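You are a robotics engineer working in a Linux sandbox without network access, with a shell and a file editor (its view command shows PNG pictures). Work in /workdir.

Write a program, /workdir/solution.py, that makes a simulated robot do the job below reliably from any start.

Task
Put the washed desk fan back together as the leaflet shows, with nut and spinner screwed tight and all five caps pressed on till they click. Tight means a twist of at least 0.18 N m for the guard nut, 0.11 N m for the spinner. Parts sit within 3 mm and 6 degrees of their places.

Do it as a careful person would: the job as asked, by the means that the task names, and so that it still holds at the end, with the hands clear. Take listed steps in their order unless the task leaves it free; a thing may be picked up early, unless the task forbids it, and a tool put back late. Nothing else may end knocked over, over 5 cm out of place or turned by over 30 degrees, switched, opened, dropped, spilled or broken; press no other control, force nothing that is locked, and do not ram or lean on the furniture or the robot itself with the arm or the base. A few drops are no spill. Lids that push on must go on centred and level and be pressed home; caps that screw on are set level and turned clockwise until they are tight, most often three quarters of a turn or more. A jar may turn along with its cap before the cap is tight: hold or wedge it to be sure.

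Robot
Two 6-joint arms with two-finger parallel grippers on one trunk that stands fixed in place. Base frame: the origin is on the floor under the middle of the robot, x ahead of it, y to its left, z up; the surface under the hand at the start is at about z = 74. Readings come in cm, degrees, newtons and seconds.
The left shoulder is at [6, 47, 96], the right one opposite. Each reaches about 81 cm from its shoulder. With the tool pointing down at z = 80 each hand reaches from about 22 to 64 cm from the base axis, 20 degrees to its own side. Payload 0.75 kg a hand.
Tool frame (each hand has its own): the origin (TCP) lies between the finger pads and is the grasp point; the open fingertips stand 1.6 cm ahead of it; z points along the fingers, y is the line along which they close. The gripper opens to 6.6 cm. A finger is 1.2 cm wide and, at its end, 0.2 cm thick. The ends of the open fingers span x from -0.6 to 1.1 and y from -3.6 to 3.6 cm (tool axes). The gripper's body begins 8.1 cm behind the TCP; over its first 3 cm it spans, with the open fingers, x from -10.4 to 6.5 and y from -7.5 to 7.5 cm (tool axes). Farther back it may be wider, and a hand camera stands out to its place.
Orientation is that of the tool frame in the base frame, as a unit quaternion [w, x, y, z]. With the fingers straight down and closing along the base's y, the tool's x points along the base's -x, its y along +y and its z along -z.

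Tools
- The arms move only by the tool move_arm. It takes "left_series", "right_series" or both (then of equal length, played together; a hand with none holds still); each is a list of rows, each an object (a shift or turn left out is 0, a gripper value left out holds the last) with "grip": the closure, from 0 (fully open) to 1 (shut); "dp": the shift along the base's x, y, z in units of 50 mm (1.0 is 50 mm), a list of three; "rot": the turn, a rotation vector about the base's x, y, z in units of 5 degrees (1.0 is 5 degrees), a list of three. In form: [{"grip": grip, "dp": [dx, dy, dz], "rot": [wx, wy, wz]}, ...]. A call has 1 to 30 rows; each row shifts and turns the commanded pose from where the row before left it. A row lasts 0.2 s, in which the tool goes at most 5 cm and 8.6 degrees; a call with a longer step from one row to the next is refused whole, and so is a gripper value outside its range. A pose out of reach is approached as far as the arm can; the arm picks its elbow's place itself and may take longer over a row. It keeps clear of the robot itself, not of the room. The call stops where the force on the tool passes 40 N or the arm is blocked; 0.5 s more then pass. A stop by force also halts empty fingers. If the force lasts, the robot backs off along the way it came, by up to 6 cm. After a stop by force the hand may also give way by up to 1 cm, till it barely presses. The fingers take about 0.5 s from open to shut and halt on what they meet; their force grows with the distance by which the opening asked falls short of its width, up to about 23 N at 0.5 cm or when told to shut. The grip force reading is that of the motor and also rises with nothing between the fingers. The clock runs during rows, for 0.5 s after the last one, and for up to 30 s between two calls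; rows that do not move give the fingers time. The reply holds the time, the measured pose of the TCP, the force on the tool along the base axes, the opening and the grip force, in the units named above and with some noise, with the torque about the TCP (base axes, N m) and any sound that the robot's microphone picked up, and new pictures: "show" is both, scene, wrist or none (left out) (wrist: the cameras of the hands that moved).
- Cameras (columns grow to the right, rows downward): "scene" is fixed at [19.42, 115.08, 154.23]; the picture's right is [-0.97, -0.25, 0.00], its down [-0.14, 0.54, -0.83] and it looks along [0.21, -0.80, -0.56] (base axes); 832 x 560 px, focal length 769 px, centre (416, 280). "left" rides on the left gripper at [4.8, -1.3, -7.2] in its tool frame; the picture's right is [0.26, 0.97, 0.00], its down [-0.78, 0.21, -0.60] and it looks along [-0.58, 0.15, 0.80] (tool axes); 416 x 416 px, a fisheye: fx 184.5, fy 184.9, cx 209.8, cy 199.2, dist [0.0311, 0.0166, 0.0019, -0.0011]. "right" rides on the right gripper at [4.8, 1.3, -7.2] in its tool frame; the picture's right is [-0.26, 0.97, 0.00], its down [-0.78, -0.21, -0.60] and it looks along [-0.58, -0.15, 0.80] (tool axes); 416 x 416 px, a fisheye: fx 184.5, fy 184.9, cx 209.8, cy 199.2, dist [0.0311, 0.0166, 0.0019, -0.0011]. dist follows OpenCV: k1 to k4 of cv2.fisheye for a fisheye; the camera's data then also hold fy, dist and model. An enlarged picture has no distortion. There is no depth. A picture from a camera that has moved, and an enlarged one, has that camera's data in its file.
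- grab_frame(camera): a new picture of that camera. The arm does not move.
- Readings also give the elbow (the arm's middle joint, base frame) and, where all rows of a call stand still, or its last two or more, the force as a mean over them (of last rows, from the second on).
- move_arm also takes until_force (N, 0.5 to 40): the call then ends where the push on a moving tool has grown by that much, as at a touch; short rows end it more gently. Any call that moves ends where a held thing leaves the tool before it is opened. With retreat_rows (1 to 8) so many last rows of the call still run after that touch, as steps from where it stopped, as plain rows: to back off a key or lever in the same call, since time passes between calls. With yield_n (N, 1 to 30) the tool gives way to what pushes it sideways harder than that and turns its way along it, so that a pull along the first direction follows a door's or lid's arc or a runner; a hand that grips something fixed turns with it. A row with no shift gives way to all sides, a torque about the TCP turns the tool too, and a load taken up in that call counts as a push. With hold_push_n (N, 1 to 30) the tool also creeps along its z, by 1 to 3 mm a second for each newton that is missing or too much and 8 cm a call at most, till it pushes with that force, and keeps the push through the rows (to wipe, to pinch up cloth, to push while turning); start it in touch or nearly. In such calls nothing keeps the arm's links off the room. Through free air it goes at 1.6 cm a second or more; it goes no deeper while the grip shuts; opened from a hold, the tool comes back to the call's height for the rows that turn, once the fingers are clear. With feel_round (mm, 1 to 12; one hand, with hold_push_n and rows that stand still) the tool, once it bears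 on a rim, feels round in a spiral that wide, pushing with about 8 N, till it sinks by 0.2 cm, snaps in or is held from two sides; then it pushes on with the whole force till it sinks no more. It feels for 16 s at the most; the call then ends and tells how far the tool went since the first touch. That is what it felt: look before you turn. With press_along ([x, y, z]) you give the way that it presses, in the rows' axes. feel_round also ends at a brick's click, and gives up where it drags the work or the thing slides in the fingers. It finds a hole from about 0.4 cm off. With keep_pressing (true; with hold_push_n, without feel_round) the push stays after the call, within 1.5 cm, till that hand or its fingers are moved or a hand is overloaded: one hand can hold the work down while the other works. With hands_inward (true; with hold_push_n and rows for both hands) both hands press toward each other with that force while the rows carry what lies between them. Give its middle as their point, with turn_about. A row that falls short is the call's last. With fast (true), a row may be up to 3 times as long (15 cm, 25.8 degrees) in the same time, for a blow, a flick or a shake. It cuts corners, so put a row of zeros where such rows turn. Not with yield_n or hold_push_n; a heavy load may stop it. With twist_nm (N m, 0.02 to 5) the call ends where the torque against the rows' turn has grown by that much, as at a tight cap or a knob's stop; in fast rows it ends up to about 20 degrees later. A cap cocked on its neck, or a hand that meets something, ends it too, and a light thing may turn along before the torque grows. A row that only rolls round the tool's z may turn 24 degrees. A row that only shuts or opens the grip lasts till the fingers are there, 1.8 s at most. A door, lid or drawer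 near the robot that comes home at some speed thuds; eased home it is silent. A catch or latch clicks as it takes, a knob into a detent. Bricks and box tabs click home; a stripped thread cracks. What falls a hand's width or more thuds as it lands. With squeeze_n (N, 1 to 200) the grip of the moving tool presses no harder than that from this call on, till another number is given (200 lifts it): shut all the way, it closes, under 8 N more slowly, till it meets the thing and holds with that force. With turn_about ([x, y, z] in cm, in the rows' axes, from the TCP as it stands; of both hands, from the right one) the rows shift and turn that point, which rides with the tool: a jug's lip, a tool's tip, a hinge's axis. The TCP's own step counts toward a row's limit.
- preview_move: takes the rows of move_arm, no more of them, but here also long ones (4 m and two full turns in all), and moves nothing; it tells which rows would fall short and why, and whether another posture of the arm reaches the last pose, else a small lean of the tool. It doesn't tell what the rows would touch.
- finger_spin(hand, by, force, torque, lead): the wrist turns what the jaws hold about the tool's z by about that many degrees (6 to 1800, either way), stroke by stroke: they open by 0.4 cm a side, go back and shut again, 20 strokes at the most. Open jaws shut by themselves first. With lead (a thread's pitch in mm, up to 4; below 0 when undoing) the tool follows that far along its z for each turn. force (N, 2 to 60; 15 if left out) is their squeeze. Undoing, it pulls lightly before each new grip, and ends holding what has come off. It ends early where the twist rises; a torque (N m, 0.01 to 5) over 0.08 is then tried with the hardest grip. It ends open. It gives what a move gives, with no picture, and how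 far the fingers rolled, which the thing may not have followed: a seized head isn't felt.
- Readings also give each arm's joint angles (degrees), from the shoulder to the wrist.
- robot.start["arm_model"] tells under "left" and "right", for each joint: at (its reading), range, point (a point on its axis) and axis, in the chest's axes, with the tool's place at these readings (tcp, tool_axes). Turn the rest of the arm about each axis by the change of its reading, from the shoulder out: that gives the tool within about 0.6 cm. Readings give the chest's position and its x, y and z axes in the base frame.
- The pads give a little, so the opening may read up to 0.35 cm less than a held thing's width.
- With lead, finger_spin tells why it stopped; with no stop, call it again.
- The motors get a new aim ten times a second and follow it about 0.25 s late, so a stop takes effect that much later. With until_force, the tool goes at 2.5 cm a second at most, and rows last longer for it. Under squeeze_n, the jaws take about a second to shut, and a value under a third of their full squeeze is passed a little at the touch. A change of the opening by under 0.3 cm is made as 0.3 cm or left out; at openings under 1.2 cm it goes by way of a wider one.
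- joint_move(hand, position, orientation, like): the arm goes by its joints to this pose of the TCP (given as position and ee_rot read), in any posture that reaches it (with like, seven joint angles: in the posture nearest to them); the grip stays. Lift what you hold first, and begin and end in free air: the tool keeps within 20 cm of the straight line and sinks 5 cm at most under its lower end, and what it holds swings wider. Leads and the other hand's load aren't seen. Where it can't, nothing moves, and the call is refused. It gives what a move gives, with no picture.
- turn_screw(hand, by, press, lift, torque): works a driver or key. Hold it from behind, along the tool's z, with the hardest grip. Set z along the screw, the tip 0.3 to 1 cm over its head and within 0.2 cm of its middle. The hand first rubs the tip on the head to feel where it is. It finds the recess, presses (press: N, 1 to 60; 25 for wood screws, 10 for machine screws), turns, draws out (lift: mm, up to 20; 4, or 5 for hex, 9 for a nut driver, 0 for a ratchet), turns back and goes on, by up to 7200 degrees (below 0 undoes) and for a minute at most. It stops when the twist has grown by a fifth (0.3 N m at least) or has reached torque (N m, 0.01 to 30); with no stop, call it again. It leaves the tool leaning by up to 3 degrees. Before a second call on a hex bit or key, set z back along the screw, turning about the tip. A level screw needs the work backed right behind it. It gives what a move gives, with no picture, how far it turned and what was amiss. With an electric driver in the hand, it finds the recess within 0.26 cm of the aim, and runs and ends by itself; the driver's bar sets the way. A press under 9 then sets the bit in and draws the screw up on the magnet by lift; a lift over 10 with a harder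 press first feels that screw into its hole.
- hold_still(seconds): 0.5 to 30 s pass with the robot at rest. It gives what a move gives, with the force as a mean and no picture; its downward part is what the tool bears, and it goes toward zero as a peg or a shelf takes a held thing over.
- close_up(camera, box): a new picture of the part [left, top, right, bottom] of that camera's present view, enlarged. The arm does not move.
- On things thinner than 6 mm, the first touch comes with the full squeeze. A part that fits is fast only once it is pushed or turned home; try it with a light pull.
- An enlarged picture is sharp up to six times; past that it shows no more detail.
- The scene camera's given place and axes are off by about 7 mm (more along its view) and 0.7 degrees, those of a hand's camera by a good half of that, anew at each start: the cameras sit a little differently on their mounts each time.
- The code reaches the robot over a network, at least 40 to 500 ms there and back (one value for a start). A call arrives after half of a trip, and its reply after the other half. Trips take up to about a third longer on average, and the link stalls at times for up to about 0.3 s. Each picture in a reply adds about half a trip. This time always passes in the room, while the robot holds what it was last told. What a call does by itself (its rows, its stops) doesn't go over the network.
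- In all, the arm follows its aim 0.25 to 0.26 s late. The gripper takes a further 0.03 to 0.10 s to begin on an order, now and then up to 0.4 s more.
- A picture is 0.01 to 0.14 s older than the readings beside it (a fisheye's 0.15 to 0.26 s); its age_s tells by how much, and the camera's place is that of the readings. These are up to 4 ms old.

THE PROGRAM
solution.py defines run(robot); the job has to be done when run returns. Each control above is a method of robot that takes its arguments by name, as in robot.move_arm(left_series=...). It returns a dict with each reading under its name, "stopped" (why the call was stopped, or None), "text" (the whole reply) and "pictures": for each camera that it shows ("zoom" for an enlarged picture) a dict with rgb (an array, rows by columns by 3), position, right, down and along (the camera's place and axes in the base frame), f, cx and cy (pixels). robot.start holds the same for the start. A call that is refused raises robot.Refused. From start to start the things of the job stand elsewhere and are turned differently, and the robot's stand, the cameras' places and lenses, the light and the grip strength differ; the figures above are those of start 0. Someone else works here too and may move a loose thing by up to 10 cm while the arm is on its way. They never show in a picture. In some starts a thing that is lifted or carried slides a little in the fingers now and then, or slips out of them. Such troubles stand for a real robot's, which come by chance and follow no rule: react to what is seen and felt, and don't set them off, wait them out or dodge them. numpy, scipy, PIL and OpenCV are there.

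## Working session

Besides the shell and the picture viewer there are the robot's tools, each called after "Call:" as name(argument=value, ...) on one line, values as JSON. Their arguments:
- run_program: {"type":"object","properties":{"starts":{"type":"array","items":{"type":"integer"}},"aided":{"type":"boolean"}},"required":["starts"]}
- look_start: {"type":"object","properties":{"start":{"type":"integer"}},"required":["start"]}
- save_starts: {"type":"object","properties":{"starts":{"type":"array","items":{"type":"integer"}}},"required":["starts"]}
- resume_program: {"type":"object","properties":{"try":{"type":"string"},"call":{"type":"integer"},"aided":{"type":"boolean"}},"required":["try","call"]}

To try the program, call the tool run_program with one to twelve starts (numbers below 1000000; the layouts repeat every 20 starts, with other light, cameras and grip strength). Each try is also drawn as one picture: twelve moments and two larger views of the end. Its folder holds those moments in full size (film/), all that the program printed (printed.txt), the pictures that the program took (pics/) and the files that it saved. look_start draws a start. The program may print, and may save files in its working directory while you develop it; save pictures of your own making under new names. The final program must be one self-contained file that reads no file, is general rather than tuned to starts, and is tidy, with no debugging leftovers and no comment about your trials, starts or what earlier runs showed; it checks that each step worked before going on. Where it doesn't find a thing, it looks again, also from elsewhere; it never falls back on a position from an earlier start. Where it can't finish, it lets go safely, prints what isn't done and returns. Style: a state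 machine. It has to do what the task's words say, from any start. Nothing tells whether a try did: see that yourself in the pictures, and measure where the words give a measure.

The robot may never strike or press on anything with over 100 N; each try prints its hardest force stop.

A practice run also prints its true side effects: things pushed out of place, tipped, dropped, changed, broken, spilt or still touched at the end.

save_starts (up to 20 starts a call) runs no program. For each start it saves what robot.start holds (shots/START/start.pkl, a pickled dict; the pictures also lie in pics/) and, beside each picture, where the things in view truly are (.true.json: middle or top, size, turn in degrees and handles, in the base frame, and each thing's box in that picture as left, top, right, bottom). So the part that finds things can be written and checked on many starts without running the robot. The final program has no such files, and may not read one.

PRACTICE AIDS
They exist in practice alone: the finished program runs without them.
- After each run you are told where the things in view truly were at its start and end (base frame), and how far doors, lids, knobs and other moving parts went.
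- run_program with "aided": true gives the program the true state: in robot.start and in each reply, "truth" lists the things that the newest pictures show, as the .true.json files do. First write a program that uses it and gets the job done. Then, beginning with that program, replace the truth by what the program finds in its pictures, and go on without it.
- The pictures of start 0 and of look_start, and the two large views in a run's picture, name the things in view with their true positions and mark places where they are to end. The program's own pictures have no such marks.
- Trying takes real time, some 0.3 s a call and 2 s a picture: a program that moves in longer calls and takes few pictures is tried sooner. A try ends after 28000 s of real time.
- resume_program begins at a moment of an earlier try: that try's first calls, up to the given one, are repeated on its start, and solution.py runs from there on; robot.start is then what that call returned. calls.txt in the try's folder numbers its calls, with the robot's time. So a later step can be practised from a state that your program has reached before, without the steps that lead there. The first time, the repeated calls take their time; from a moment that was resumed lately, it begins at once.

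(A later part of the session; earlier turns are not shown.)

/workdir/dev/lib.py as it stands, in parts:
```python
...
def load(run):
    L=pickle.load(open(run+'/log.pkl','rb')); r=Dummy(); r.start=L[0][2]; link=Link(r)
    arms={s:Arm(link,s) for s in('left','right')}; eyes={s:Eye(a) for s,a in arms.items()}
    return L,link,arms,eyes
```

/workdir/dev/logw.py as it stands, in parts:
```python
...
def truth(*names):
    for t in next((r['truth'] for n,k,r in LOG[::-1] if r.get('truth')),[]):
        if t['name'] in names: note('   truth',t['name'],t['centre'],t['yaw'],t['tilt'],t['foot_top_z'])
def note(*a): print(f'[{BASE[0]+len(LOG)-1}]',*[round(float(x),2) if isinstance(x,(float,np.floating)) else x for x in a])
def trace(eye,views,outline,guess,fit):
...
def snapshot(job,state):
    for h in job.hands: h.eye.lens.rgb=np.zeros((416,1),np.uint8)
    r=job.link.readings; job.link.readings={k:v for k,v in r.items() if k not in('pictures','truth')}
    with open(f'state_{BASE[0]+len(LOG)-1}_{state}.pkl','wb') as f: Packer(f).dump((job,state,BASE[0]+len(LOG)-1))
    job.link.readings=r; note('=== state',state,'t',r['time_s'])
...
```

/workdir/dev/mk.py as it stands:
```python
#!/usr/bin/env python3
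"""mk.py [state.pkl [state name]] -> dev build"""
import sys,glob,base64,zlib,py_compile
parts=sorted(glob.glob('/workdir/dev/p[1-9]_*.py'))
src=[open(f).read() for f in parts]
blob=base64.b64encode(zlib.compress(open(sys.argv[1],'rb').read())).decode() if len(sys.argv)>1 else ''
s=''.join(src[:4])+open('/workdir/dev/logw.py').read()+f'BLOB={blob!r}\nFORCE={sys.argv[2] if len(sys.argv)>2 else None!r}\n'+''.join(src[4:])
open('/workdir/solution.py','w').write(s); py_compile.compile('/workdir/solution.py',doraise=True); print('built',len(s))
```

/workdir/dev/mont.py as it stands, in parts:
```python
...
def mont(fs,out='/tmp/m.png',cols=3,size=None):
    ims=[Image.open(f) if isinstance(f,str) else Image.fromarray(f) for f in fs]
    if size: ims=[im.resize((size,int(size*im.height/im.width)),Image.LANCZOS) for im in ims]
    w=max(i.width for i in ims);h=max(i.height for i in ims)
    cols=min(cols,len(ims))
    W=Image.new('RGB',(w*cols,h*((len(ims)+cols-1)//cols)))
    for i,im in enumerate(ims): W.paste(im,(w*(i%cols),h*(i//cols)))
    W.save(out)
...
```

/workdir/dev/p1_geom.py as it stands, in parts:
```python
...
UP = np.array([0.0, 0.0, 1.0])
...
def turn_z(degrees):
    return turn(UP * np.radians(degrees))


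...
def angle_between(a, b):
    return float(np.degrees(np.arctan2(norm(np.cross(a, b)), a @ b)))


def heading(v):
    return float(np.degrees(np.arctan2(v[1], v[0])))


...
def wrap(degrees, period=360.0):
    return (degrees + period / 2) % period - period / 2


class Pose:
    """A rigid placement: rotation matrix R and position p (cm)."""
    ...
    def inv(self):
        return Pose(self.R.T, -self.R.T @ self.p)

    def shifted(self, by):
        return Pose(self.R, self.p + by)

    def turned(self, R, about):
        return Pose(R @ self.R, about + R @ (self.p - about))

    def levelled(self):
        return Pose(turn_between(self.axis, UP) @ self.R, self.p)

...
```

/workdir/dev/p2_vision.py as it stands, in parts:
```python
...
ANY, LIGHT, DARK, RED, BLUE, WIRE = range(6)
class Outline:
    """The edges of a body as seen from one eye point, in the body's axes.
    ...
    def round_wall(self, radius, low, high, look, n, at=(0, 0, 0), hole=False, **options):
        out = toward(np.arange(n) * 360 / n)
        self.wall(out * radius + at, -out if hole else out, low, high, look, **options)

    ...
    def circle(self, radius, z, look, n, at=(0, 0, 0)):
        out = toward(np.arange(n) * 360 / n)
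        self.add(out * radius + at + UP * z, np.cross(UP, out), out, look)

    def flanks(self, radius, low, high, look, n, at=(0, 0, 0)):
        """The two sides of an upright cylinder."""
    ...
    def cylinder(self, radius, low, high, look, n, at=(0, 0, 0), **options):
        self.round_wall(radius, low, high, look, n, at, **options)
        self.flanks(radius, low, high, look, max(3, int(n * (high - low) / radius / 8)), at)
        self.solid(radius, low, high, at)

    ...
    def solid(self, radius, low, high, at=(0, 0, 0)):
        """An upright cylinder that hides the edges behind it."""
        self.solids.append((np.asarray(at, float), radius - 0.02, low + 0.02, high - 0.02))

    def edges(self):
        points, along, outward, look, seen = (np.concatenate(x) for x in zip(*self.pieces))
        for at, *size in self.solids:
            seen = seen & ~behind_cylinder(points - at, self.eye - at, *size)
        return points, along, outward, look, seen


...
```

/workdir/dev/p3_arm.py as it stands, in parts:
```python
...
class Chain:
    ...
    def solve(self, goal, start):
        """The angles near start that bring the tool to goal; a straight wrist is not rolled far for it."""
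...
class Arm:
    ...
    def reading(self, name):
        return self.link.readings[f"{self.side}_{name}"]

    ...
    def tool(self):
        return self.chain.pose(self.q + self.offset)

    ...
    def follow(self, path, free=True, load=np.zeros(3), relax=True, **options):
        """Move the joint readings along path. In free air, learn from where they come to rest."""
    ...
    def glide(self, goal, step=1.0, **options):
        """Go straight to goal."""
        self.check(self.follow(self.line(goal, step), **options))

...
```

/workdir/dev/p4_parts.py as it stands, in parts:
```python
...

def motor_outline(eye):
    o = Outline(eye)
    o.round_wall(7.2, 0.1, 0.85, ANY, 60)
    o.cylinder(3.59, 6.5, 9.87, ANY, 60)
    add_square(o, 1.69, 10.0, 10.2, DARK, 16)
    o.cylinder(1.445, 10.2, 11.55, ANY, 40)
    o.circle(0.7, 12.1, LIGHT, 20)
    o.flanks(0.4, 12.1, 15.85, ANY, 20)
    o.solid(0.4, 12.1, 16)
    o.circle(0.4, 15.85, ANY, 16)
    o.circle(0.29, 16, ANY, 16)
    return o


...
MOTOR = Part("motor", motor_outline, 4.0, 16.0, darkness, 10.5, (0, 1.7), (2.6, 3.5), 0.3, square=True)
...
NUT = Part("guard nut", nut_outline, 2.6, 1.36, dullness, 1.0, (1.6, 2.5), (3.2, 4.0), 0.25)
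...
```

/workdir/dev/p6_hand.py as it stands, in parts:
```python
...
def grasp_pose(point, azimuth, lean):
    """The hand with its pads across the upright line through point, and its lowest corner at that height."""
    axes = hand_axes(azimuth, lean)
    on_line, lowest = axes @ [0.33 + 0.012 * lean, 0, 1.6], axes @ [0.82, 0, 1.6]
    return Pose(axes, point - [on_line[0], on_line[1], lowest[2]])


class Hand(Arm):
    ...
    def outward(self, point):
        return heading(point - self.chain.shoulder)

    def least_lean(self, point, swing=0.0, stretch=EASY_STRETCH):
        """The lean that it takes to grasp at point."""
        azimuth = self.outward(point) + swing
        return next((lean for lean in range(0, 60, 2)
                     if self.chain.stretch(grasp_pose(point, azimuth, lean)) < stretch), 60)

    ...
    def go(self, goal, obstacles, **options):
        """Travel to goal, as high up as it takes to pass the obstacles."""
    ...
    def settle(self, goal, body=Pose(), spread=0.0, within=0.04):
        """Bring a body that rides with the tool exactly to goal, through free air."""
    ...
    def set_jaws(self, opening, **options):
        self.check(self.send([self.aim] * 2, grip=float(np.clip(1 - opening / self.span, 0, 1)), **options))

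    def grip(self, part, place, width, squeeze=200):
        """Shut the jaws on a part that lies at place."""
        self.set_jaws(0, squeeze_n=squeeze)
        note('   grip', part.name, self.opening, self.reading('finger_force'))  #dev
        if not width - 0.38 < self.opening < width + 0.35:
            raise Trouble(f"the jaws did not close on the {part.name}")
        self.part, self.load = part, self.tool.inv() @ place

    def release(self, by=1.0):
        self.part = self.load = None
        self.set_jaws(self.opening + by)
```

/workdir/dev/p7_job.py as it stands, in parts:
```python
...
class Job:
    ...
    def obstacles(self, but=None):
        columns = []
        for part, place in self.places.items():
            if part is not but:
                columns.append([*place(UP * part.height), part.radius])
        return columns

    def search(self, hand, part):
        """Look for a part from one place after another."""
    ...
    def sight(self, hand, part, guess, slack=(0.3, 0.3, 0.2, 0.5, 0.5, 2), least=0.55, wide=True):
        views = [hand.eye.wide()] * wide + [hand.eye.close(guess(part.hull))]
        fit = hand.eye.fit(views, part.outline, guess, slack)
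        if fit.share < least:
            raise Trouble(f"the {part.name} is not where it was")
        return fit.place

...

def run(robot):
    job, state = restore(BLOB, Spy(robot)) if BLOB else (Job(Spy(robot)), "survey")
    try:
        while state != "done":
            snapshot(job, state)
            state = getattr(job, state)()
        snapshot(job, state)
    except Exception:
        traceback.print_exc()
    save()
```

```bash
cd /workdir
head -90 runs/011_start25/printed.txt | cut -c1-220; ls runs/011_start25
cat > dev/tr.py <<'E'
#!/usr/bin/env python3
"""tr.py run first last [cols] -> montage of traced fits (last fit per call+name)"""
import sys,pickle,cv2,numpy as np
sys.path.insert(0,'/workdir/dev'); from mont import mont
T=pickle.load(open(sys.argv[1]+'/trace.pkl','rb')); sel=sys.argv[2]
if '-' in sel: a,b=map(int,sel.split('-')); ok=lambda t:a<=t[0]<=b
elif sel[0].isdigit(): ok=lambda t:t[0] in map(int,sel.split(','))
else: ok=lambda t:t[1] in sel.split(',')
d={(t[0],t[1]):t for t in T if ok(t)}
ims=[cv2.imdecode(np.frombuffer(t[3],np.uint8),1)[...,::-1].copy() for t in d.values()][:20]
cols=3 if len(ims)<=6 else 4 if len(ims)<=12 else 5
mont(ims,cols=cols,size=1560//cols)
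E
chmod +x dev/tr.py; dev/tr.py runs/011_start25 92-122
```

```text
[0] === state survey t 0.0
[6]      fit front_guard 0.92 769 [ 56.7  -25.39  74.5 ] d [0.7  0.11 0.14] tilt 1.85 yaw 0.28
[6]      fit front_guard 0.89 1538 [ 56.71 -25.36  74.49] d [ 0.    0.03 -0.01] tilt 1.51 yaw 0.28
[6]      fit front_guard 0.89 1538 [ 56.71 -25.36  74.49] d [-0.  0.  0.] tilt 1.51 yaw 0.28
[9]      fit front_guard 0.83 775 [ 56.23 -25.19  74.24] d [-0.48  0.17 -0.25] tilt 0.6 yaw 0.43
[9]      fit front_guard 0.8 1550 [ 56.22 -25.15  74.27] d [-0.01  0.04  0.03] tilt 0.54 yaw 0.46
[13]      fit front_guard 0.87 772 [ 56.59 -25.14  74.51] d [-0.12  0.22  0.02] tilt 1.58 yaw 0.77
[13]      fit front_guard 0.83 1544 [ 56.59 -25.13  74.52] d [0.   0.01 0.01] tilt 1.55 yaw 0.79
[16]      fit front_guard 0.91 772 [ 56.53 -25.23  74.39] d [-0.18  0.13 -0.11] tilt 1.42 yaw 0.41
[16]      fit front_guard 0.88 1544 [ 56.53 -25.22  74.39] d [-0.    0.01  0.  ] tilt 1.34 yaw 0.42
[16] calib [0. 0. 0. 0. 0. 0. 0. 0. 0.] [-0.03  0.15 -0.05  1.    0.33 -0.82  0.03  0.57 -0.01] [array([ 55.92, -24.86,  74.22,   1.  ])] res [0.3  0.19 0.67 0.53 0.47 0.49]
[19]      fit motor 0.78 386 [47.39  1.27 73.66] d [ 0.14  0.52 -0.34] tilt 0.34 yaw 83.24
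[19]      fit motor 0.74 752 [47.37  1.22 73.68] d [-0.03 -0.05  0.02] tilt 0.02 yaw 173.42
[19]      fit motor 0.74 760 [47.37  1.22 73.68] d [-0.  0.  0.] tilt 0.02 yaw 173.79
[22]      fit motor 0.8 385 [47.42  1.16 73.64] d [ 0.06 -0.05 -0.04] tilt 0.2 yaw 174.03
[22]      fit motor 0.74 745 [47.38  1.15 73.69] d [-0.04 -0.01  0.06] tilt 0.17 yaw 174.24
[25]      fit motor 0.74 384 [47.44  1.2  73.71] d [ 0.08 -0.02  0.03] tilt 0.05 yaw 173.96
[25]      fit motor 0.74 744 [47.4   1.16 73.75] d [-0.04 -0.04  0.04] tilt 0.02 yaw 174.0
[28]      fit motor 0.77 386 [47.46  1.28 73.65] d [ 0.1   0.06 -0.03] tilt 0.05 yaw 173.92
[28]      fit motor 0.76 748 [47.38  1.19 73.72] d [-0.08 -0.09  0.07] tilt 0.05 yaw 173.93
[28] calib [0. 0. 0. 0. 0. 0. 0. 0. 0.] [-0.    0.05 -0.04  0.97  0.35 -0.73  0.02  0.6  -0.01] [array([ 55.92, -24.84,  74.3 ,   0.95]), array([ 47.37,   1.19,  73.8 , 173.95])] res [0.33 0.3  0.61 0.41 0.45 0.38]
[32]      fit rear_guard 0.91 809 [57.84 22.35 74.42] d [-0.16  0.1   0.06] tilt 0.28 yaw -4.29
[32]      fit rear_guard 0.9 1621 [57.87 22.39 74.36] d [ 0.03  0.03 -0.06] tilt 0.22 yaw -4.31
[32]      fit rear_guard 0.9 1621 [57.87 22.39 74.36] d [ 0. -0. -0.] tilt 0.22 yaw -4.31
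[35]      fit rear_guard 0.87 801 [57.77 23.23 74.31] d [-0.1   0.85 -0.05] tilt 1.42 yaw -3.98
[35]      fit rear_guard 0.87 1600 [57.79 23.21 74.33] d [ 0.02 -0.03  0.02] tilt 1.5 yaw -3.95
[39]      fit rear_guard 0.86 797 [58.   23.29 74.38] d [0.14 0.91 0.02] tilt 1.19 yaw -3.92
[39]      fit rear_guard 0.86 1597 [58.01 23.31 74.38] d [ 0.01  0.01 -0.  ] tilt 1.31 yaw -3.87
[42]      fit rear_guard 0.92 795 [57.88 23.17 74.42] d [0.01 0.79 0.06] tilt 0.45 yaw -4.22
[42]      fit rear_guard 0.91 1593 [57.88 23.19 74.42] d [-0.    0.02  0.  ] tilt 0.63 yaw -4.18
[42] calib [ 0.1   0.03 -0.19 -0.18  0.27  3.94  0.01 -0.12 -0.04] [-0.    0.05 -0.04  0.97  0.35 -0.73  0.02  0.6  -0.01] [array([ 55.92, -24.84,  74.3 ,   0.95]), array([ 47.36,   1.2 ,  73.8 , 173.95]), array([57.91, 
[45]      fit motor 0.81 381 [47.77  0.85 73.82] d [ 0.27 -0.4  -0.18] tilt 0.13 yaw 83.27
[45]      fit motor 0.77 737 [47.74  0.92 73.93] d [-0.02  0.07  0.11] tilt 0.19 yaw 83.83
[45]      fit motor 0.76 737 [47.74  0.92 73.93] d [-0.  0.  0.] tilt 0.19 yaw 83.82
[48]      fit motor 0.82 383 [47.76  0.86 73.88] d [ 0.02 -0.05 -0.06] tilt 0.22 yaw 83.83
[48]      fit motor 0.79 740 [47.75  0.93 73.95] d [-0.01  0.06  0.08] tilt 0.16 yaw 84.01
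[51]      fit motor 0.73 379 [47.77  0.89 73.92] d [ 0.03 -0.02 -0.01] tilt 0.23 yaw 83.86
[51]      fit motor 0.69 731 [47.78  0.91 74.01] d [0.01 0.02 0.09] tilt 0.28 yaw 83.68
[54]      fit motor 0.76 381 [47.74  0.92 73.86] d [-0.   -0.   -0.08] tilt 0.21 yaw 83.99
[54]      fit motor 0.74 741 [47.7   0.95 73.93] d [-0.04  0.04  0.08] tilt 0.18 yaw 83.9
[54] calib [ 0.17 -0.05  0.04 -0.2   0.2   3.98  0.09 -0.11 -0.04] [-0.31 -0.07  0.02  0.97  0.39 -0.76  0.01  0.63 -0.01] [array([ 56.01, -25.12,  74.38,   0.67]), array([ 47.6 ,   0.94,  73.88, 173.74]), array([57.78, 
[54]    truth fan motor [47.7, 0.9, 82.0] -96.0 0 [74.0, 90.0]
[54]    truth rear guard [57.9, 23.2, 76.9] -90.0 0 [74.4, 79.4]
[54]    truth front guard [56.1, -25.1, 76.7] -89.0 0 [74.4, 79.1]
[54] === state bring_fan t 108.7
[57] bring left [47.6   0.94 73.88] [35.75 -1.25 73.88] -26.77 34
[61]      fit motor 0.75 703 [47.56  1.03 73.93] d [-0.04  0.08  0.05] tilt 0.21 yaw 173.47
[63]       settle [-0.01 -0.06  0.1 ] 0.1 0.15
[64]    grip motor 0.76 21.1
[65] carry [47.49  1.06 74.27] [12.4, -13.2, -12.5] 0.76
[65]    truth fan motor [47.7, 0.9, 82.3] -96.0 0 [74.3, 90.3]
[67] carry [35.85 -0.98 73.92] [10.7, -15.7, -13.6] 0.76
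[67]    truth fan motor [36.0, -1.2, 82.0] -121.0 0 [74.0, 90.0]
[68] carry [36.05 -1.31 74.01] [9.5, -11.5, -9.2] 0.76
[68]    truth fan motor [36.2, -1.5, 82.1] -121.0 1 [74.0, 90.2]
[73]      fit motor 0.76 700 [36.05 -1.37 73.86] d [ 0.3  -0.12 -0.03] tilt 0.19 yaw 148.44
[73]    truth fan motor [36.1, -1.5, 82.0] -122.0 0 [74.0, 90.0]
[73] === state rear_guard t 148.5
[79]      fit motor 0.81 706 [36.07 -1.42 73.87] d [ 0.03 -0.04  0.01] tilt 0.26 yaw 148.34
[82]      fit rear_guard 0.92 779 [57.84 23.05 74.43] d [-0.16  0.05  0.07] tilt 0.18 yaw -0.5
[82]      fit rear_guard 0.89 1566 [57.81 23.1  74.4 ] d [-0.03  0.05 -0.02] tilt 0.05 yaw -0.49
[82]      fit rear_guard 0.89 1566 [57.81 23.1  74.4 ] d [-0.  0.  0.] tilt 0.05 yaw -0.49
[82] rear 160.71 7.18 [ 0.33 -8.6   4.3 ]
[86]      fit rear_guard 0.93 1076 [57.85 23.15 74.47] d [0.04 0.05 0.06] tilt 0.18 yaw -0.41
[87]       settle [ 0.14 -0.01  0.13] 0.05 0.56
[88]       settle [-0.04 -0.01 -0.09] -0.05 0.38
[89]    grip rear guard 0.44 21.0
[92]      fit rear_guard 0.91 832 [57.89 23.63 76.62] d [-0.04  0.48 -0.37] tilt 2.37 yaw 2.73
[92]    truth rear guard [58.1, 23.6, 79.1] -87.0 3 [76.0, 82.1]
[97]      fit rear_guard 0.79 840 [35.95 -1.34 90.73] d [-0.02  0.02 -0.09] tilt 0.72 yaw -31.52
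[98]       settle [-0.01 -0.1   0.07] -0.08 0.1
[99]       settle [0.02 0.02 0.05] -0.04 0.2
[99]    truth fan motor [36.1, -1.5, 82.0] -122.0 0 [74.0, 90.0]
[99]    truth rear guard [36.2, -1.5, 89.1] -122.0 0 [86.5, 91.7]
[101]      fit rear_guard 0.8 846 [36.08 -1.43 86.5 ] d [-0.01  0.01 -0.02] tilt 0.37 yaw -31.72
[102]       settle [ 0.01 -0.1   0.23] 0.1 0.18
[103]       settle [ 0.07  0.02 -0.04] 0.16 0.19
[104]       settle [ 0.05  0.05 -0.04] 0.16 0.26
[105]       settle [ 0.06  0.03 -0.01] 0.15 0.21
[106]       settle [0.06 0.02 0.01] 0.15 0.2
[107]    truth fan motor [36.1, -1.5, 82.0] -122.0 0 [74.0, 90.0]
[107]    truth rear guard [36.2, -1.6, 87.1] -122.0 1 [84.5, 89.7]
[109]      fit rear_guard 0.81 877 [36.12 -1.45 84.56] d [-0.01  0.02 -0.04] tilt 0.45 yaw -31.51
[111]      fit motor 0.61 734 [36.11 -1.45 73.9 ] d [ 0.04 -0.03  0.04] tilt 0.13 yaw 148.31
[112] down [-0.04  0.01  0.35] [3.1, -4.5, -0.8]
[113] down [ 0.01 -0.04  0.35] [-0.6, -0.3, -0.8]
[114] down [ 0.   -0.07  0.23] [4.1, -6.5, 0.5]
[115] down [0.01 0.05 0.07] [-2.2, 4.0, -1.6]
[116] down [-0.04  0.03  0.02] [-1.8, 2.7, 0.2]
[118]      fit rear_guard 0.79 843 [36.04 -1.44 83.93] d [ 0.01 -0.01  0.05] tilt 0.44 yaw -31.47
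calls.txt
film
film.png
log.pkl
pics
place.png
printed.txt
solution.py
state_0_survey.pkl
state_122_done.pkl
state_54_bring_fan.pkl
state_73_rear_guard.pkl
trace.pkl
```

View /tmp/m.png

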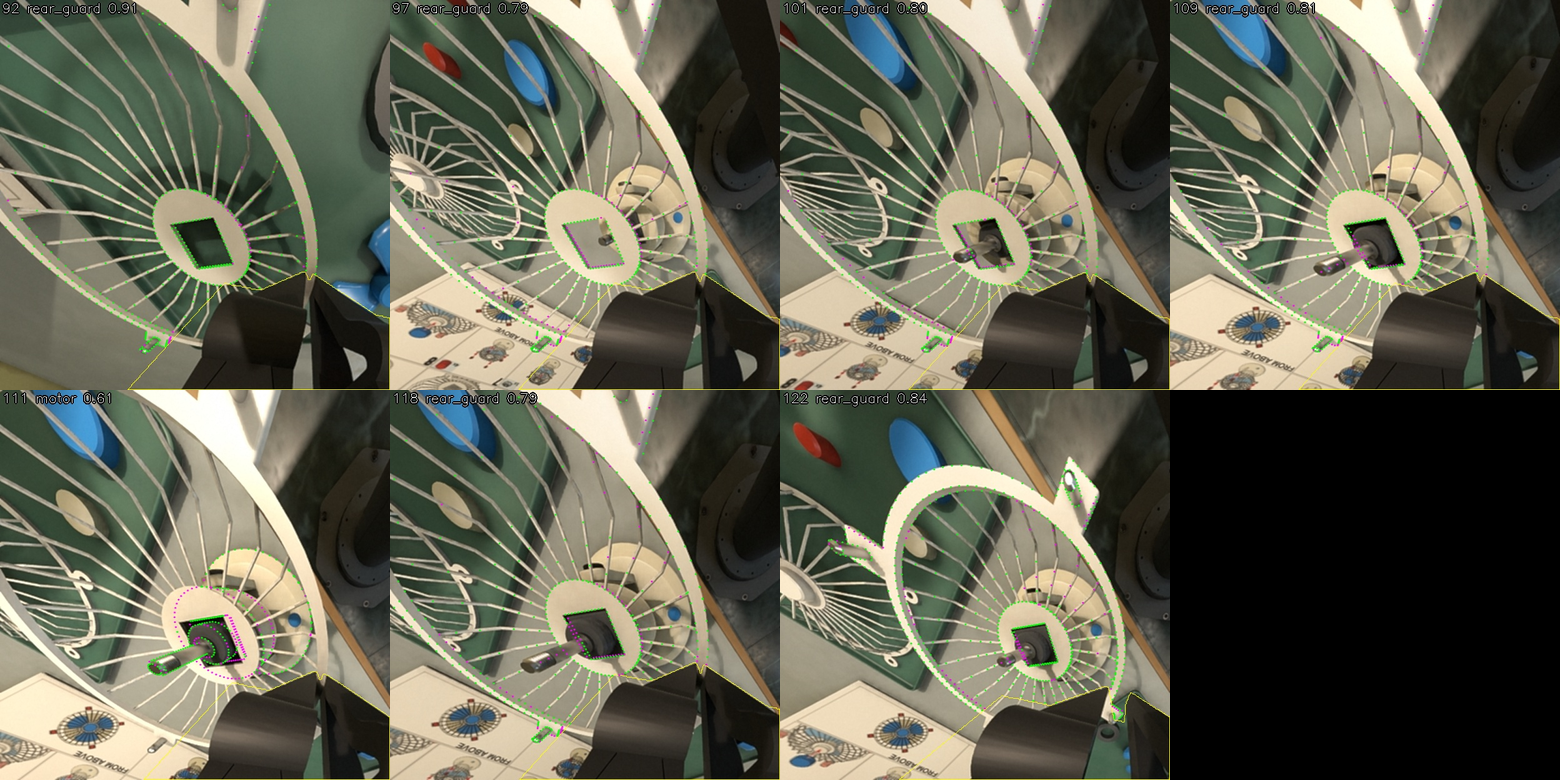

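```bash
cd /workdir; python3 - <<'E'
p='dev/p2_vision.py'; s=open(p).read()
s=s.replace('''    def edges(self):''','''    def include(self, outline, height):
        """Add another body that stands at this height."""
        lift = UP * height
        other = outline(self.eye - lift)
        self.pieces += [(points + lift, *rest) for points, *rest in other.pieces]
        self.solids += [(at + lift, *rest) for at, *rest in other.solids]

    def edges(self):''')
open(p,'w').write(s)
p='dev/p4_parts.py'; s=open(p).read()
s=s.replace('''def motor_outline(eye):''','''def shaft_outline(eye, low=12.1):
    o = Outline(eye)
    o.flanks(0.4, low, 15.85, ANY, 20)
    o.solid(0.4, low, 16)
    o.circle(0.4, 15.85, ANY, 16)
    o.circle(0.29, 16, ANY, 16)
    return o


def neck_outline(eye):
    o = shaft_outline(eye)
    o.cylinder(1.445, 10.2, 11.55, ANY, 40)
    o.circle(0.7, 12.1, LIGHT, 20)
    return o


def motor_outline(eye):''').replace('''    o = Outline(eye)
    o.round_wall(7.2''','''    o = neck_outline(eye)
    o.round_wall(7.2''').replace('''DARK, 16)
    o.cylinder(1.445, 10.2, 11.55, ANY, 40)
    o.circle(0.7, 12.1, LIGHT, 20)
    o.flanks(0.4, 12.1, 15.85, ANY, 20)
    o.solid(0.4, 12.1, 16)
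    o.circle(0.4, 15.85, ANY, 16)
    o.circle(0.29, 16, ANY, 16)
''','''DARK, 16)
''')
open(p,'w').write(s)
p='dev/p7_job.py'; s=open(p).read()
s=s.replace('''

def run(robot):''','''
    def fetch(self, hand, part, height, lean):
        place = self.search(hand, part).place
        azimuth = hand.outward(place.p)
        hand.set_jaws(2 * part.radius + 1.6)
        hand.go(grasp_pose(place(UP * (part.height + 2)), azimuth, lean), self.obstacles())
        place = self.sight(hand, part, place, [0.15, 0.15, 0.1, 0.2, 0.2, 0], 0.3, False).levelled()
        hand.settle(grasp_pose(place(UP * height), azimuth, lean), within=0.06)
        hand.grip(part, place, 2 * part.radius)
        del self.places[part]
        hand.glide(hand.tool.shifted(UP * 2.5), 0.5)
        self.held(hand)

    def held(self, hand):
        place = self.sight(hand, hand.part, hand.tool @ hand.load, [0.15, 0.15, 0.15, 3, 3, 0], 0.3, False)
        hand.load = hand.tool.inv() @ place
        note('   held', hand.load.p, hand.load.axis)  #dev
        return place

    def over(self, hand, point, swing=0):
        """The held round part upright at point."""
        axes = hand.load.inv().R
        return Pose(turn_z(hand.outward(point) + swing + 90 - heading(axes[:, 1])), point)

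    def nut(self):
        hand = self.left
        fan = self.places[MOTOR].levelled()
        lean = hand.least_lean(fan(UP * 11), 30, 54)
        note('lean', lean)  #dev
        self.fetch(hand, NUT, 0.3, lean)
        hand.go(self.over(hand, fan(UP * 17), 30) @ hand.load.inv(), self.obstacles())
        self.held(hand)
        hand.settle(self.over(hand, fan(UP * 12.4), 30), hand.load)
        self.held(hand)
        truth('guard nut', 'fan motor')  #dev
        seat = self.over(hand, fan(UP * 10.35), 30)
        for _ in range(8):
            now = hand.tool @ hand.load
            hand.glide(seat.shifted(UP * (now.p[2] - seat.p[2] - 0.3)) @ hand.load.inv(), 0.1, free=False)
            note('down', (hand.tool @ hand.load).p - seat.p, hand.reading('force')); truth('guard nut')  #dev
        self.held(hand)
        return "screw"

    def screw(self):
        hand = self.left
        fan = self.places[MOTOR].levelled()
        lean = angle_between(hand.tool.axis, -UP)
        for i in range(9):
            start = hand.tool
            path, q = [], hand.q + hand.offset
            for a in np.arange(3, 61, 3):
                q = hand.chain.solve(start.turned(turn_z(-a), fan.p), q)
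                path.append(q - hand.offset)
            reply = hand.follow(path, free=False, load=-3 * UP, relax=False, twist_nm=0.3)
            note('stroke', i, wrap(hand.tool.yaw - start.yaw), (hand.tool @ hand.load).p - fan.p, hand.reading('force'), hand.reading('wrist_torque')); truth('guard nut', 'fan motor')  #dev
            if reply["stopped"]:
                print(reply['text'])
            nut = self.held(hand)
            hand.release(1.4)
            grasp = grasp_pose(nut(UP * 0.3), hand.outward(fan.p) + 30, lean)
            hand.glide(grasp.shifted(UP * 0.3), 2)
            hand.settle(grasp, within=0.08)
            hand.grip(NUT, nut, 5.2)
        return "done"


def run(robot):''')
open(p,'w').write(s)
E
dev/mk.py runs/011_start25/state_122_done.pkl nut
```

```text
built 65559
```

Call:
resume_program(try="011_start25", call=122, aided=true)

```text
start 25: the program ran to its end; ended at 441 s after 115 calls; force stops 0; side effects: fan nut is still touched; picture: runs/012_start25/film.png
truly, at the start (base frame, cm): fan motor middle [47.7, 0.9, 82.0], turned -96.0 degrees; rear guard middle [57.9, 23.2, 76.9], turned -90.0 degrees; fan rotor middle [41.0, 29.1, 75.8], turned -90.0 degrees; front guard middle [56.1, -25.1, 76.7], turned -89.0 degrees; guard nut middle [42.9, 16.8, 75.1], turned -90.0 degrees; spinner middle [42.1, -18.8, 75.2], turned -89.0 degrees; centre cap middle [35.6, -19.9, 75.1], turned -89.0 degrees; locking cap middle [42.2, -26.8, 75.1], turned -89.0 degrees; locking cap middle [42.2, -32.8, 75.1], turned -89.0 degrees; locking cap middle [36.2, -26.9, 75.1], turned -89.0 degrees; locking cap middle [36.2, -32.9, 75.1], turned -89.0 degrees; guard tray middle [48.7, -27.2, 74.7], turned -89.0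 degrees; rotor tray middle [50.4, 25.7, 74.7], turned -90.0 degrees
truly, at the end (base frame, cm): fan motor middle [35.8, -1.5, 82.0], turned -122.0 degrees; rear guard middle [35.8, -1.4, 86.5], turned -122.0 degrees; fan rotor middle [41.0, 29.1, 75.8], turned -90.0 degrees; front guard middle [56.1, -25.1, 76.7], turned -89.0 degrees; guard nut middle [35.8, -1.5, 85.6], turned 105.0 degrees; spinner middle [42.1, -18.8, 75.2], turned -89.0 degrees; centre cap middle [35.6, -19.9, 75.1], turned -89.0 degrees; locking cap middle [42.2, -26.8, 75.1], turned -89.0 degrees; locking cap middle [42.2, -32.8, 75.1], turned -89.0 degrees; locking cap middle [36.2, -26.9, 75.1], turned -89.0 degrees; locking cap middle [36.2, -32.9, 75.1], turned -89.0 degrees; guard tray middle [48.7, -27.2, 74.7], turned -89.0 degrees; rotor tray middle [50.4, 25.7, 74.7], turned -90.0 degrees; polish tin middle [40.0, -75.0, 75.6], turned -90.0 degrees; steel wool box middle [49.0, -74.0, 76.0], turned -93.0 degrees; soap box middle [58.0, -74.0, 75.7], turned -86.0 degrees
    truth fan motor [36.0, -1.5, 82.0] -122.0 0 [74.0, 90.0]
[195]    truth guard nut [36.0, -1.5, 85.7] -13.0 0 [85.0, 86.3]
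[197]      fit nut 0.48 203 [35.85 -1.35 85.01] d [-0.19  0.19  0.  ] tilt 0.25 yaw 72.62
[197]    held [ 0.66 -0.01  1.88] [-0.24 -0.   -0.97]
[200]       settle [-0.01 -0.19  0.06] -0.04 0.39
[201]       settle [-0.01 -0.09  0.02] -0.16 0.11
[202]       settle [ 0.04 -0.06  0.04] -0.26 0.1
[203]    grip guard nut 4.92 20.9
[204] stroke 5 -59.43 [-0.08  0.05 11.12] [-9.1, 11.2, 1.9] [-0.23, -0.04, 0.08]
[204]    truth fan motor [35.9, -1.4, 82.0] -121.0 0 [74.0, 90.0]
[204]    truth guard nut [35.9, -1.4, 85.6] -73.0 0 [85.0, 86.3]
[206]      fit nut 0.48 205 [35.83 -1.25 84.98] d [-0.16  0.12 -0.01] tilt 0.3 yaw 13.22
[206]    held [ 0.69 -0.01  1.98] [-0.25 -0.   -0.97]
[209]       settle [-0.05  0.02  0.02] 0.21 0.08
[210]    grip guard nut 4.96 20.9
[211] stroke 6 -59.75 [-0.16  0.13 11.09] [-8.4, 9.2, 1.8] [-0.18, -0.04, 0.07]
[211]    truth fan motor [35.9, -1.4, 82.0] -122.0 0 [74.0, 90.0]
[211]    truth guard nut [35.9, -1.4, 85.6] -134.0 0 [84.9, 86.3]
[213]      fit nut 0.47 203 [35.8  -1.22 84.97] d [-0.11  0.08  0.  ] tilt 0.26 yaw -46.46
[213]    held [ 0.59 -0.01  1.98] [-0.24 -0.   -0.97]
[216]       settle [-0.04 -0.05 -0.05] -0.07 0.05
[217]    grip guard nut 4.92 20.9
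[218] stroke 7 -59.93 [-0.17  0.13 11.08] [-11.0, 13.6, 1.6] [-0.3, -0.2, 0.06]
[218]    truth fan motor [35.9, -1.4, 82.0] -122.0 0 [74.0, 90.0]
[218]    truth guard nut [35.9, -1.4, 85.6] 166.0 0 [84.9, 86.3]
[220]      fit nut 0.5 201 [35.77 -1.24 84.95] d [-0.13  0.05 -0.  ] tilt 0.32 yaw -106.39
[220]    held [ 0.62 -0.    1.92] [-0.24 -0.01 -0.97]
[223]       settle [0.02 0.04 0.28] -0.14 0.06
[224]       settle [-0.01  0.05 -0.01] 0.06 0.29
[225]    grip guard nut 4.96 20.8
[226] stroke 8 -60.09 [-0.21  0.12 11.06] [-10.7, 13.6, 3.2] [-0.05, -0.33, 0.07]
[226]    truth fan motor [35.8, -1.5, 82.0] -122.0 0 [74.0, 90.0]
[226]    truth guard nut [35.8, -1.5, 85.6] 105.0 0 [84.9, 86.3]
[228]      fit nut 0.47 202 [35.75 -1.23 84.93] d [-0.11  0.08  0.  ] tilt 0.58 yaw -166.5
[228]    held [ 0.65 -0.01  1.98] [-0.25 -0.01 -0.97]
[231]       settle [-0.11 -0.04 -0.07] 0.05 0.38
[232]       settle [ 0.09  0.02 -0.04] -0.02 0.18
[233]       settle [ 0.09  0.01 -0.01] 0.05 0.09
[234]       settle [ 0.09 -0.01  0.01] 0.05 0.07
[235]       settle [ 0.1  -0.01  0.02] 0.06 0.07
[237]    grip guard nut 4.96 20.7
[237] === state done t 440.7
wall 379 cpu 5
```

```bash
cd /workdir; grep -v "settle\|fan motor" runs/012_start25/printed.txt | head -62 | cut -c1-200; dev/tr.py runs/012_start25 123-172
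```

```text
[122] === state nut t 223.2
[122] lean 14
[125]      fit nut 0.62 456 [42.72 16.81 74.48] d [-0.03 -0.19  0.12] tilt 0.19 yaw -0.0
[125]      fit nut 0.64 228 [42.71 16.85 74.71] d [-0.01  0.04  0.23] tilt 0.45 yaw -0.0
[129]      fit nut 0.5 228 [42.69 16.9  74.52] d [-0.02  0.05 -0.18] tilt 0.38 yaw 0.0
[134]    grip guard nut 5.04 20.9
[137]      fit nut 0.47 208 [42.82 16.87 77.02] d [-0.    0.05  0.02] tilt 0.25 yaw -0.36
[137]    held [ 0.62 -0.    2.05] [-0.24 -0.   -0.97]
[142]      fit nut 0.46 207 [36.04 -1.44 90.8 ] d [ 0.   -0.01 -0.02] tilt 0.11 yaw 10.97
[142]    held [ 0.62 -0.01  2.07] [-0.24  0.   -0.97]
[148]      fit nut 0.46 207 [36.03 -1.42 86.3 ] d [-0.    0.01  0.01] tilt 0.18 yaw 11.12
[148]    held [ 0.62 -0.    2.06] [-0.24 -0.   -0.97]
[148]    truth guard nut [36.2, -1.5, 87.0] -79.0 0 [86.3, 87.7]
[149] down [-0.06  0.11  1.85] [-7.0, 11.8, -1.3]
[149]    truth guard nut [36.2, -1.4, 86.7] -79.0 0 [86.0, 87.4]
[150] down [-0.09  0.11  1.58] [2.4, -2.4, 0.7]
[150]    truth guard nut [36.2, -1.4, 86.5] -79.0 0 [85.8, 87.2]
[151] down [-0.09  0.05  1.28] [4.7, -8.1, 1.4]
[151]    truth guard nut [36.2, -1.5, 86.2] -79.0 0 [85.5, 86.9]
[152] down [-0.14  0.06  1.08] [2.4, -2.5, 1.2]
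[152]    truth guard nut [36.2, -1.5, 85.9] -79.0 1 [85.2, 86.7]
[153] down [-0.08 -0.02  1.05] [2.4, -3.6, 1.5]
[153]    truth guard nut [36.2, -1.6, 86.0] -78.0 1 [85.2, 86.7]
[154] down [-0.11  0.    0.89] [-7.1, 10.6, -4.4]
[154]    truth guard nut [36.1, -1.5, 85.8] -77.0 0 [85.1, 86.4]
[155] down [-0.08 -0.03  0.88] [-3.4, 5.4, -1.2]
[155]    truth guard nut [36.2, -1.6, 85.8] -77.0 0 [85.1, 86.4]
[156] down [-0.07 -0.04  0.88] [-2.3, 6.0, 0.3]
[156]    truth guard nut [36.2, -1.6, 85.8] -77.0 0 [85.1, 86.5]
[158]      fit nut 0.48 206 [35.98 -1.44 85.11] d [-0.02  0.02  0.01] tilt 0.25 yaw 10.72
[158]    held [ 0.64 -0.    2.04] [-0.24 -0.01 -0.97]
[158] === state screw t 282.6
[159] stroke 0 -59.71 [-0.03  0.15 11.22] [-7.3, 10.4, 2.4] [-0.02, -0.18, 0.02]
[159]    truth guard nut [36.1, -1.5, 85.7] -135.0 0 [85.1, 86.4]
[161]      fit nut 0.5 204 [36.04 -1.36 85.08] d [-0.   -0.09 -0.01] tilt 0.16 yaw -48.99
[161]    held [ 0.56 -0.01  2.07] [-0.23 -0.   -0.97]
[170]    grip guard nut 4.96 21.4
[171] stroke 1 -59.43 [ 0.07 -0.01 11.18] [-1.1, 2.0, 8.0] [0.39, 0.25, 0.02]
[171]    truth guard nut [36.1, -1.5, 85.7] 167.0 0 [85.0, 86.4]
[173]      fit nut 0.53 203 [36.05 -1.36 85.05] d [-0.09  0.06  0.  ] tilt 0.47 yaw -108.39
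[173]    held [ 0.64 -0.01  1.85] [-0.24 -0.   -0.97]
[179]    grip guard nut 4.92 21.3
[180] stroke 2 -59.61 [ 0.05 -0.01 11.16] [-7.2, 11.7, 3.3] [-0.1, -0.25, 0.05]
[180]    truth guard nut [36.1, -1.5, 85.7] 106.0 0 [85.0, 86.4]
[182]      fit nut 0.49 204 [36.03 -1.34 85.04] d [-0.1   0.08  0.01] tilt 0.21 yaw -167.99
[182]    held [ 0.68 -0.    1.91] [-0.24 -0.   -0.97]
[186]    grip guard nut 4.92 21.2
[187] stroke 3 -59.68 [ 0.08  0.02 11.12] [-11.4, 13.5, 3.1] [-0.03, -0.26, 0.04]
[187]    truth guard nut [36.1, -1.5, 85.7] 47.0 0 [85.0, 86.4]
[189]      fit nut 0.47 204 [36.04 -1.36 85.01] d [-0.11  0.04  0.02] tilt 0.24 yaw 132.32
[189]    held [0.72 0.   2.  ] [-0.24 -0.01 -0.97]
[194]    grip guard nut 4.92 21.0
[195] stroke 4 -59.72 [-0.03 -0.13 11.15] [-10.0, 11.9, 1.7] [-0.32, -0.1, 0.05]
[195]    truth guard nut [36.0, -1.5, 85.7] -13.0 0 [85.0, 86.3]
[197]      fit nut 0.48 203 [35.85 -1.35 85.01] d [-0.19  0.19  0.  ] tilt 0.25 yaw 72.62
[197]    held [ 0.66 -0.01  1.88] [-0.24 -0.   -0.97]
[203]    grip guard nut 4.92 20.9
[204] stroke 5 -59.43 [-0.08  0.05 11.12] [-9.1, 11.2, 1.9] [-0.23, -0.04, 0.08]
[204]    truth guard nut [35.9, -1.4, 85.6] -73.0 0 [85.0, 86.3]
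[206]      fit nut 0.48 205 [35.83 -1.25 84.98] d [-0.16  0.12 -0.01] tilt 0.3 yaw 13.22
[206]    held [ 0.69 -0.01  1.98] [-0.25 -0.   -0.97]
[210]    grip guard nut 4.96 20.9
```

View /tmp/m.png

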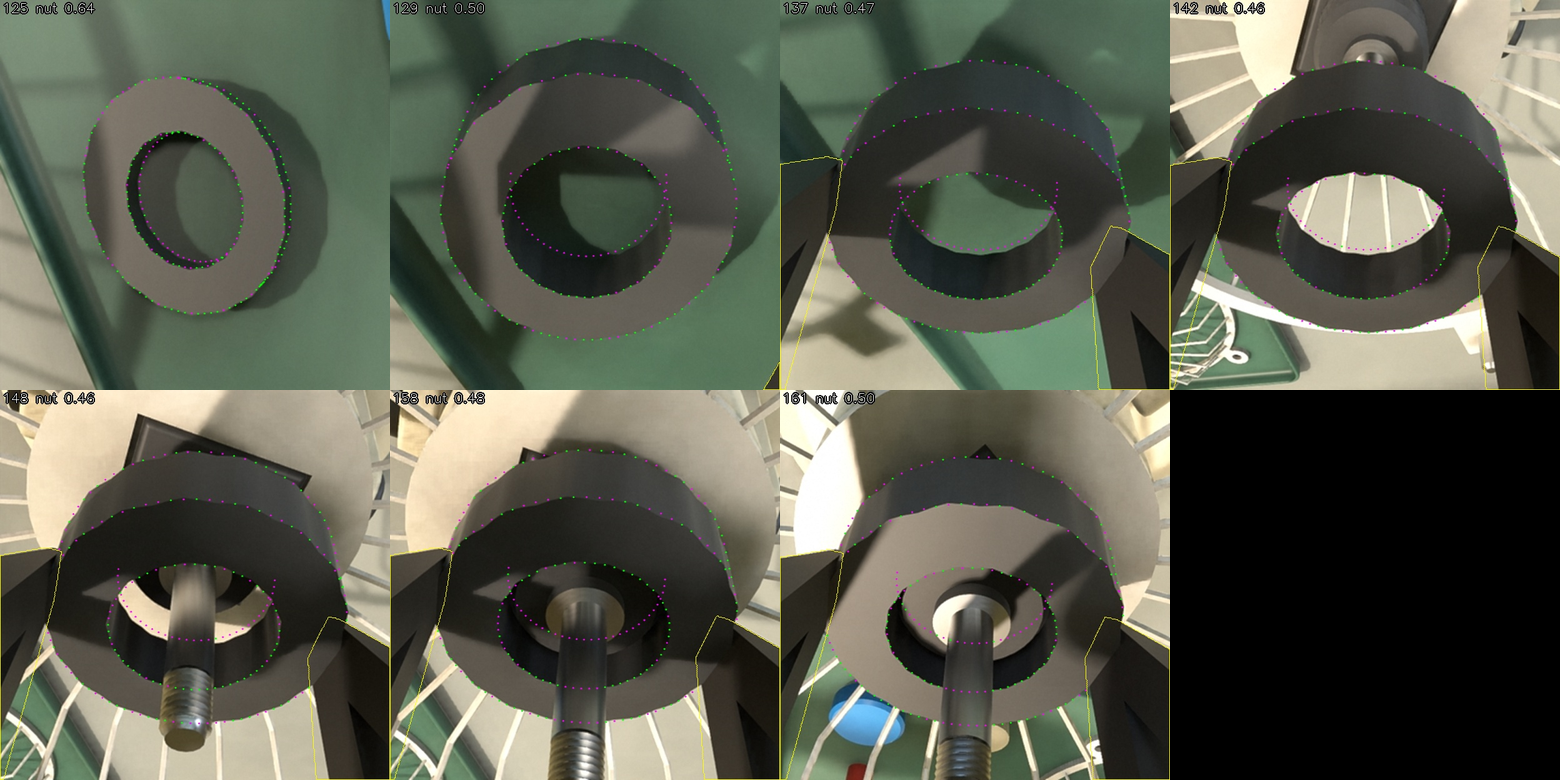

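```bash
cd /workdir; python3 - <<'E'
p='dev/p7_job.py'; s=open(p).read()
s=s[:s.index("    def screw(self):")]+'''    def screw(self):
        hand = self.left
        lean, half = 24, 60
        limits = [0.12, 0.2, 0.3, 0.4, 0.6, 0.9]
        nut = self.held(hand).levelled()
        for i in range(30):
            hand.part = None
            def arc(a, b, step):
                path, q = [], hand.q + hand.offset
                for x in np.linspace(a, b, int(abs(b - a) / step) + 2)[1:]:
                    q = hand.chain.solve(grasp_pose(nut(UP * 0.3), x, lean), q)
                    path.append(q - hand.offset)
                return path
            out = hand.outward(nut.p)
            hand.set_jaws(6.6)
            hand.follow(arc(out + wrap(heading(hand.tool.R[:, 1]) - 90 - out), out + half, 8), relax=False)
            if i % 2:
                nut = self.sight(hand, NUT, nut, [0.15, 0.15, 0.1, 0.2, 0.2, 0], 0.3, False).levelled()
            hand.follow(arc(out + half, out + half - 4, 2))
            note('regrasp', hand.tool.p - grasp_pose(nut(UP * 0.3), out + half - 4, lean).p)
            hand.grip(NUT, nut, 5.2)
            start = hand.tool
            reply = hand.follow(arc(out + half - 4, out - half, 4.2), free=False, load=-3 * UP, relax=False, twist_nm=limits[0])
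            note('stroke', i, limits[0], wrap(hand.tool.yaw - start.yaw), (hand.tool @ hand.load).p - nut.p, hand.reading('force'), hand.reading('wrist_torque')); truth('guard nut', 'fan motor')  #dev
            if reply["stopped"]:
                print(reply['text'][-250:])
                limits.pop(0)
                if not limits: break
                snapshot(self, 'stop')
        return "done"


'''+s[s.index("def run(robot):"):]
open(p,'w').write(s)
E
dev/mk.py runs/012_start25/state_237_done.pkl screw
```

```text
built 66858
```

Call:
resume_program(try="012_start25", call=237, aided=true)

```text
start 25: the program ran to its end; ended at 816 s after 143 calls; force stops 0; side effects: none; picture: runs/013_start25/film.png
truly, at the start (base frame, cm): fan motor middle [47.7, 0.9, 82.0], turned -96.0 degrees; rear guard middle [57.9, 23.2, 76.9], turned -90.0 degrees; fan rotor middle [41.0, 29.1, 75.8], turned -90.0 degrees; front guard middle [56.1, -25.1, 76.7], turned -89.0 degrees; guard nut middle [42.9, 16.8, 75.1], turned -90.0 degrees; spinner middle [42.1, -18.8, 75.2], turned -89.0 degrees; centre cap middle [35.6, -19.9, 75.1], turned -89.0 degrees; locking cap middle [42.2, -26.8, 75.1], turned -89.0 degrees; locking cap middle [42.2, -32.8, 75.1], turned -89.0 degrees; locking cap middle [36.2, -26.9, 75.1], turned -89.0 degrees; locking cap middle [36.2, -32.9, 75.1], turned -89.0 degrees; guard tray middle [48.7, -27.2, 74.7], turned -89.0 degrees; rotor tray middle [50.4, 25.7, 74.7], turned -90.0 degrees
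truly, at the end (base frame, cm): fan motor middle [35.0, -0.1, 82.0], turned -105.0 degrees; rear guard middle [35.0, -0.1, 86.5], turned -105.0 degrees; fan rotor middle [41.0, 29.1, 75.8], turned -90.0 degrees; front guard middle [56.1, -25.1, 76.7], turned -89.0 degrees; guard nut middle [35.0, -0.1, 85.0], turned -126.0 degrees; spinner middle [42.1, -18.8, 75.2], turned -89.0 degrees; centre cap middle [35.6, -19.9, 75.1], turned -89.0 degrees; locking cap middle [42.2, -26.8, 75.1], turned -89.0 degrees; locking cap middle [42.2, -32.8, 75.1], turned -89.0 degrees; locking cap middle [36.2, -26.9, 75.1], turned -89.0 degrees; locking cap middle [36.2, -32.9, 75.1], turned -89.0 degrees; guard tray middle [48.7, -27.2, 74.7], turned -89.0 degrees; rotor tray middle [50.4, 25.7, 74.7], turned -90.0 degrees; polish tin middle [40.0, -75.0, 75.6], turned -90.0 degrees; steel wool box middle [49.0, -74.0, 76.0], turned -93.0 degrees; orange cloth middle [71.3, -57.0, 76.6], its own corners [[78.7, -60.7, 74.3], [70.4, -52.2, 74.3], [61.6, -51.5, 74.3], [71.2, -69.4, 74.3]], 28% lying open
.34] [-11.2, 12.5, 2.7] [-0.37, -0.33, 0.65]
[352]    truth fan motor [35.8, -1.4, 82.0] -177.0 0 [74.0, 90.0]
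[352]    truth guard nut [35.8, -1.4, 85.0] 173.0 0 [84.3, 85.7]
[356]      fit nut 0.45 228 [35.64 -1.31 84.32] d [ 0.09 -0.06 -0.02] tilt 0.06 yaw -166.52
[357] regrasp [ 0.11 -0.07 -0.18]
[358]    grip guard nut 5.08 21.2
[359] stroke 19 0.12 -113.27 [ 0.32  0.31 -0.12] [-11.8, 12.8, 1.9] [-0.19, -0.23, 0.66]
[359]    truth fan motor [36.0, -1.0, 82.0] 100.0 0 [74.0, 90.0]
[359]    truth guard nut [36.0, -1.0, 85.0] 83.0 0 [84.3, 85.7]
[362] regrasp [-0.08 -0.03 -0.13]
[363]    grip guard nut 5.08 20.8
[364] stroke 20 0.12 -114.05 [ 0.38  0.37 -0.19] [-12.2, 14.1, 1.0] [-0.27, -0.45, 0.54]
[364]    truth fan motor [36.1, -1.3, 82.0] 13.0 0 [74.0, 90.0]
[364]    truth guard nut [36.1, -1.4, 85.0] -8.0 0 [84.3, 85.7]
[368]      fit nut 0.45 228 [35.91 -1.27 84.32] d [0.27 0.03 0.01] tilt 0.04 yaw -166.52
[369] regrasp [ 0.09 -0.08  0.11]
[370]    grip guard nut 5.08 21.0
[371] stroke 21 0.12 -113.67 [-0.08  0.07 -0.32] [-12.1, 12.1, 2.7] [-0.11, -0.23, 0.67]
[371]    truth fan motor [35.8, -1.5, 82.0] -75.0 0 [74.0, 90.0]
[371]    truth guard nut [35.8, -1.5, 85.0] -96.0 0 [84.3, 85.7]
[374] regrasp [-0.04  0.17 -0.16]
[375]    grip guard nut 5.08 20.8
[376]    ! move_arm stopped in row 20 (left hand): the torque grew by the amount asked; the commanded pose is now the measured one None
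[376] stroke 22 0.12 -72.26 [-0.47 -0.68 -0.17] [5.4, -6.5, 3.5] [0.2, 0.27, -0.03]
[376]    truth fan motor [35.0, -0.1, 82.0] -105.0 0 [74.0, 90.0]
[376]    truth guard nut [35.0, -0.1, 85.0] -126.0 0 [84.3, 85.7]
l's z of: [140.0, -200.0]
chest position: [-0.01, 0.01, 96.0]
chest axes: [[1.0, 0.0, 0.0001], [0.0, 1.0, -0.0001], [-0.0001, 0.0001, 1.0]]
stopped in row 20 (left hand): the torque grew by the amount asked; the commanded pose is now the measured one
[376] === state stop t 812.1
[380]      fit nut 0.08 229 [35.93 -1.51 84.22] d [ 0.02 -0.24 -0.11] tilt 0.02 yaw -166.52
Traceback (most recent call last):
  File "solution.py", line 1305, in run
    state = getattr(job, state)()
  File "solution.py", line 1285, in screw
    nut = self.sight(hand, NUT, nut, [0.15, 0.15, 0.1, 0.2, 0.2, 0], 0.3, False).levelled()
          ~~~~~~~~~~^^^^^^^^^^^^^^^^^^^^^^^^^^^^^^^^^^^^^^^^^^^^^^^^^^^^^^^^^^^^
  File "solution.py", line 1153, in sight
    raise Trouble(f"the {part.name} is not where it was")
<run_path>.Trouble: the guard nut is not where it was
wall 648 cpu 6
```

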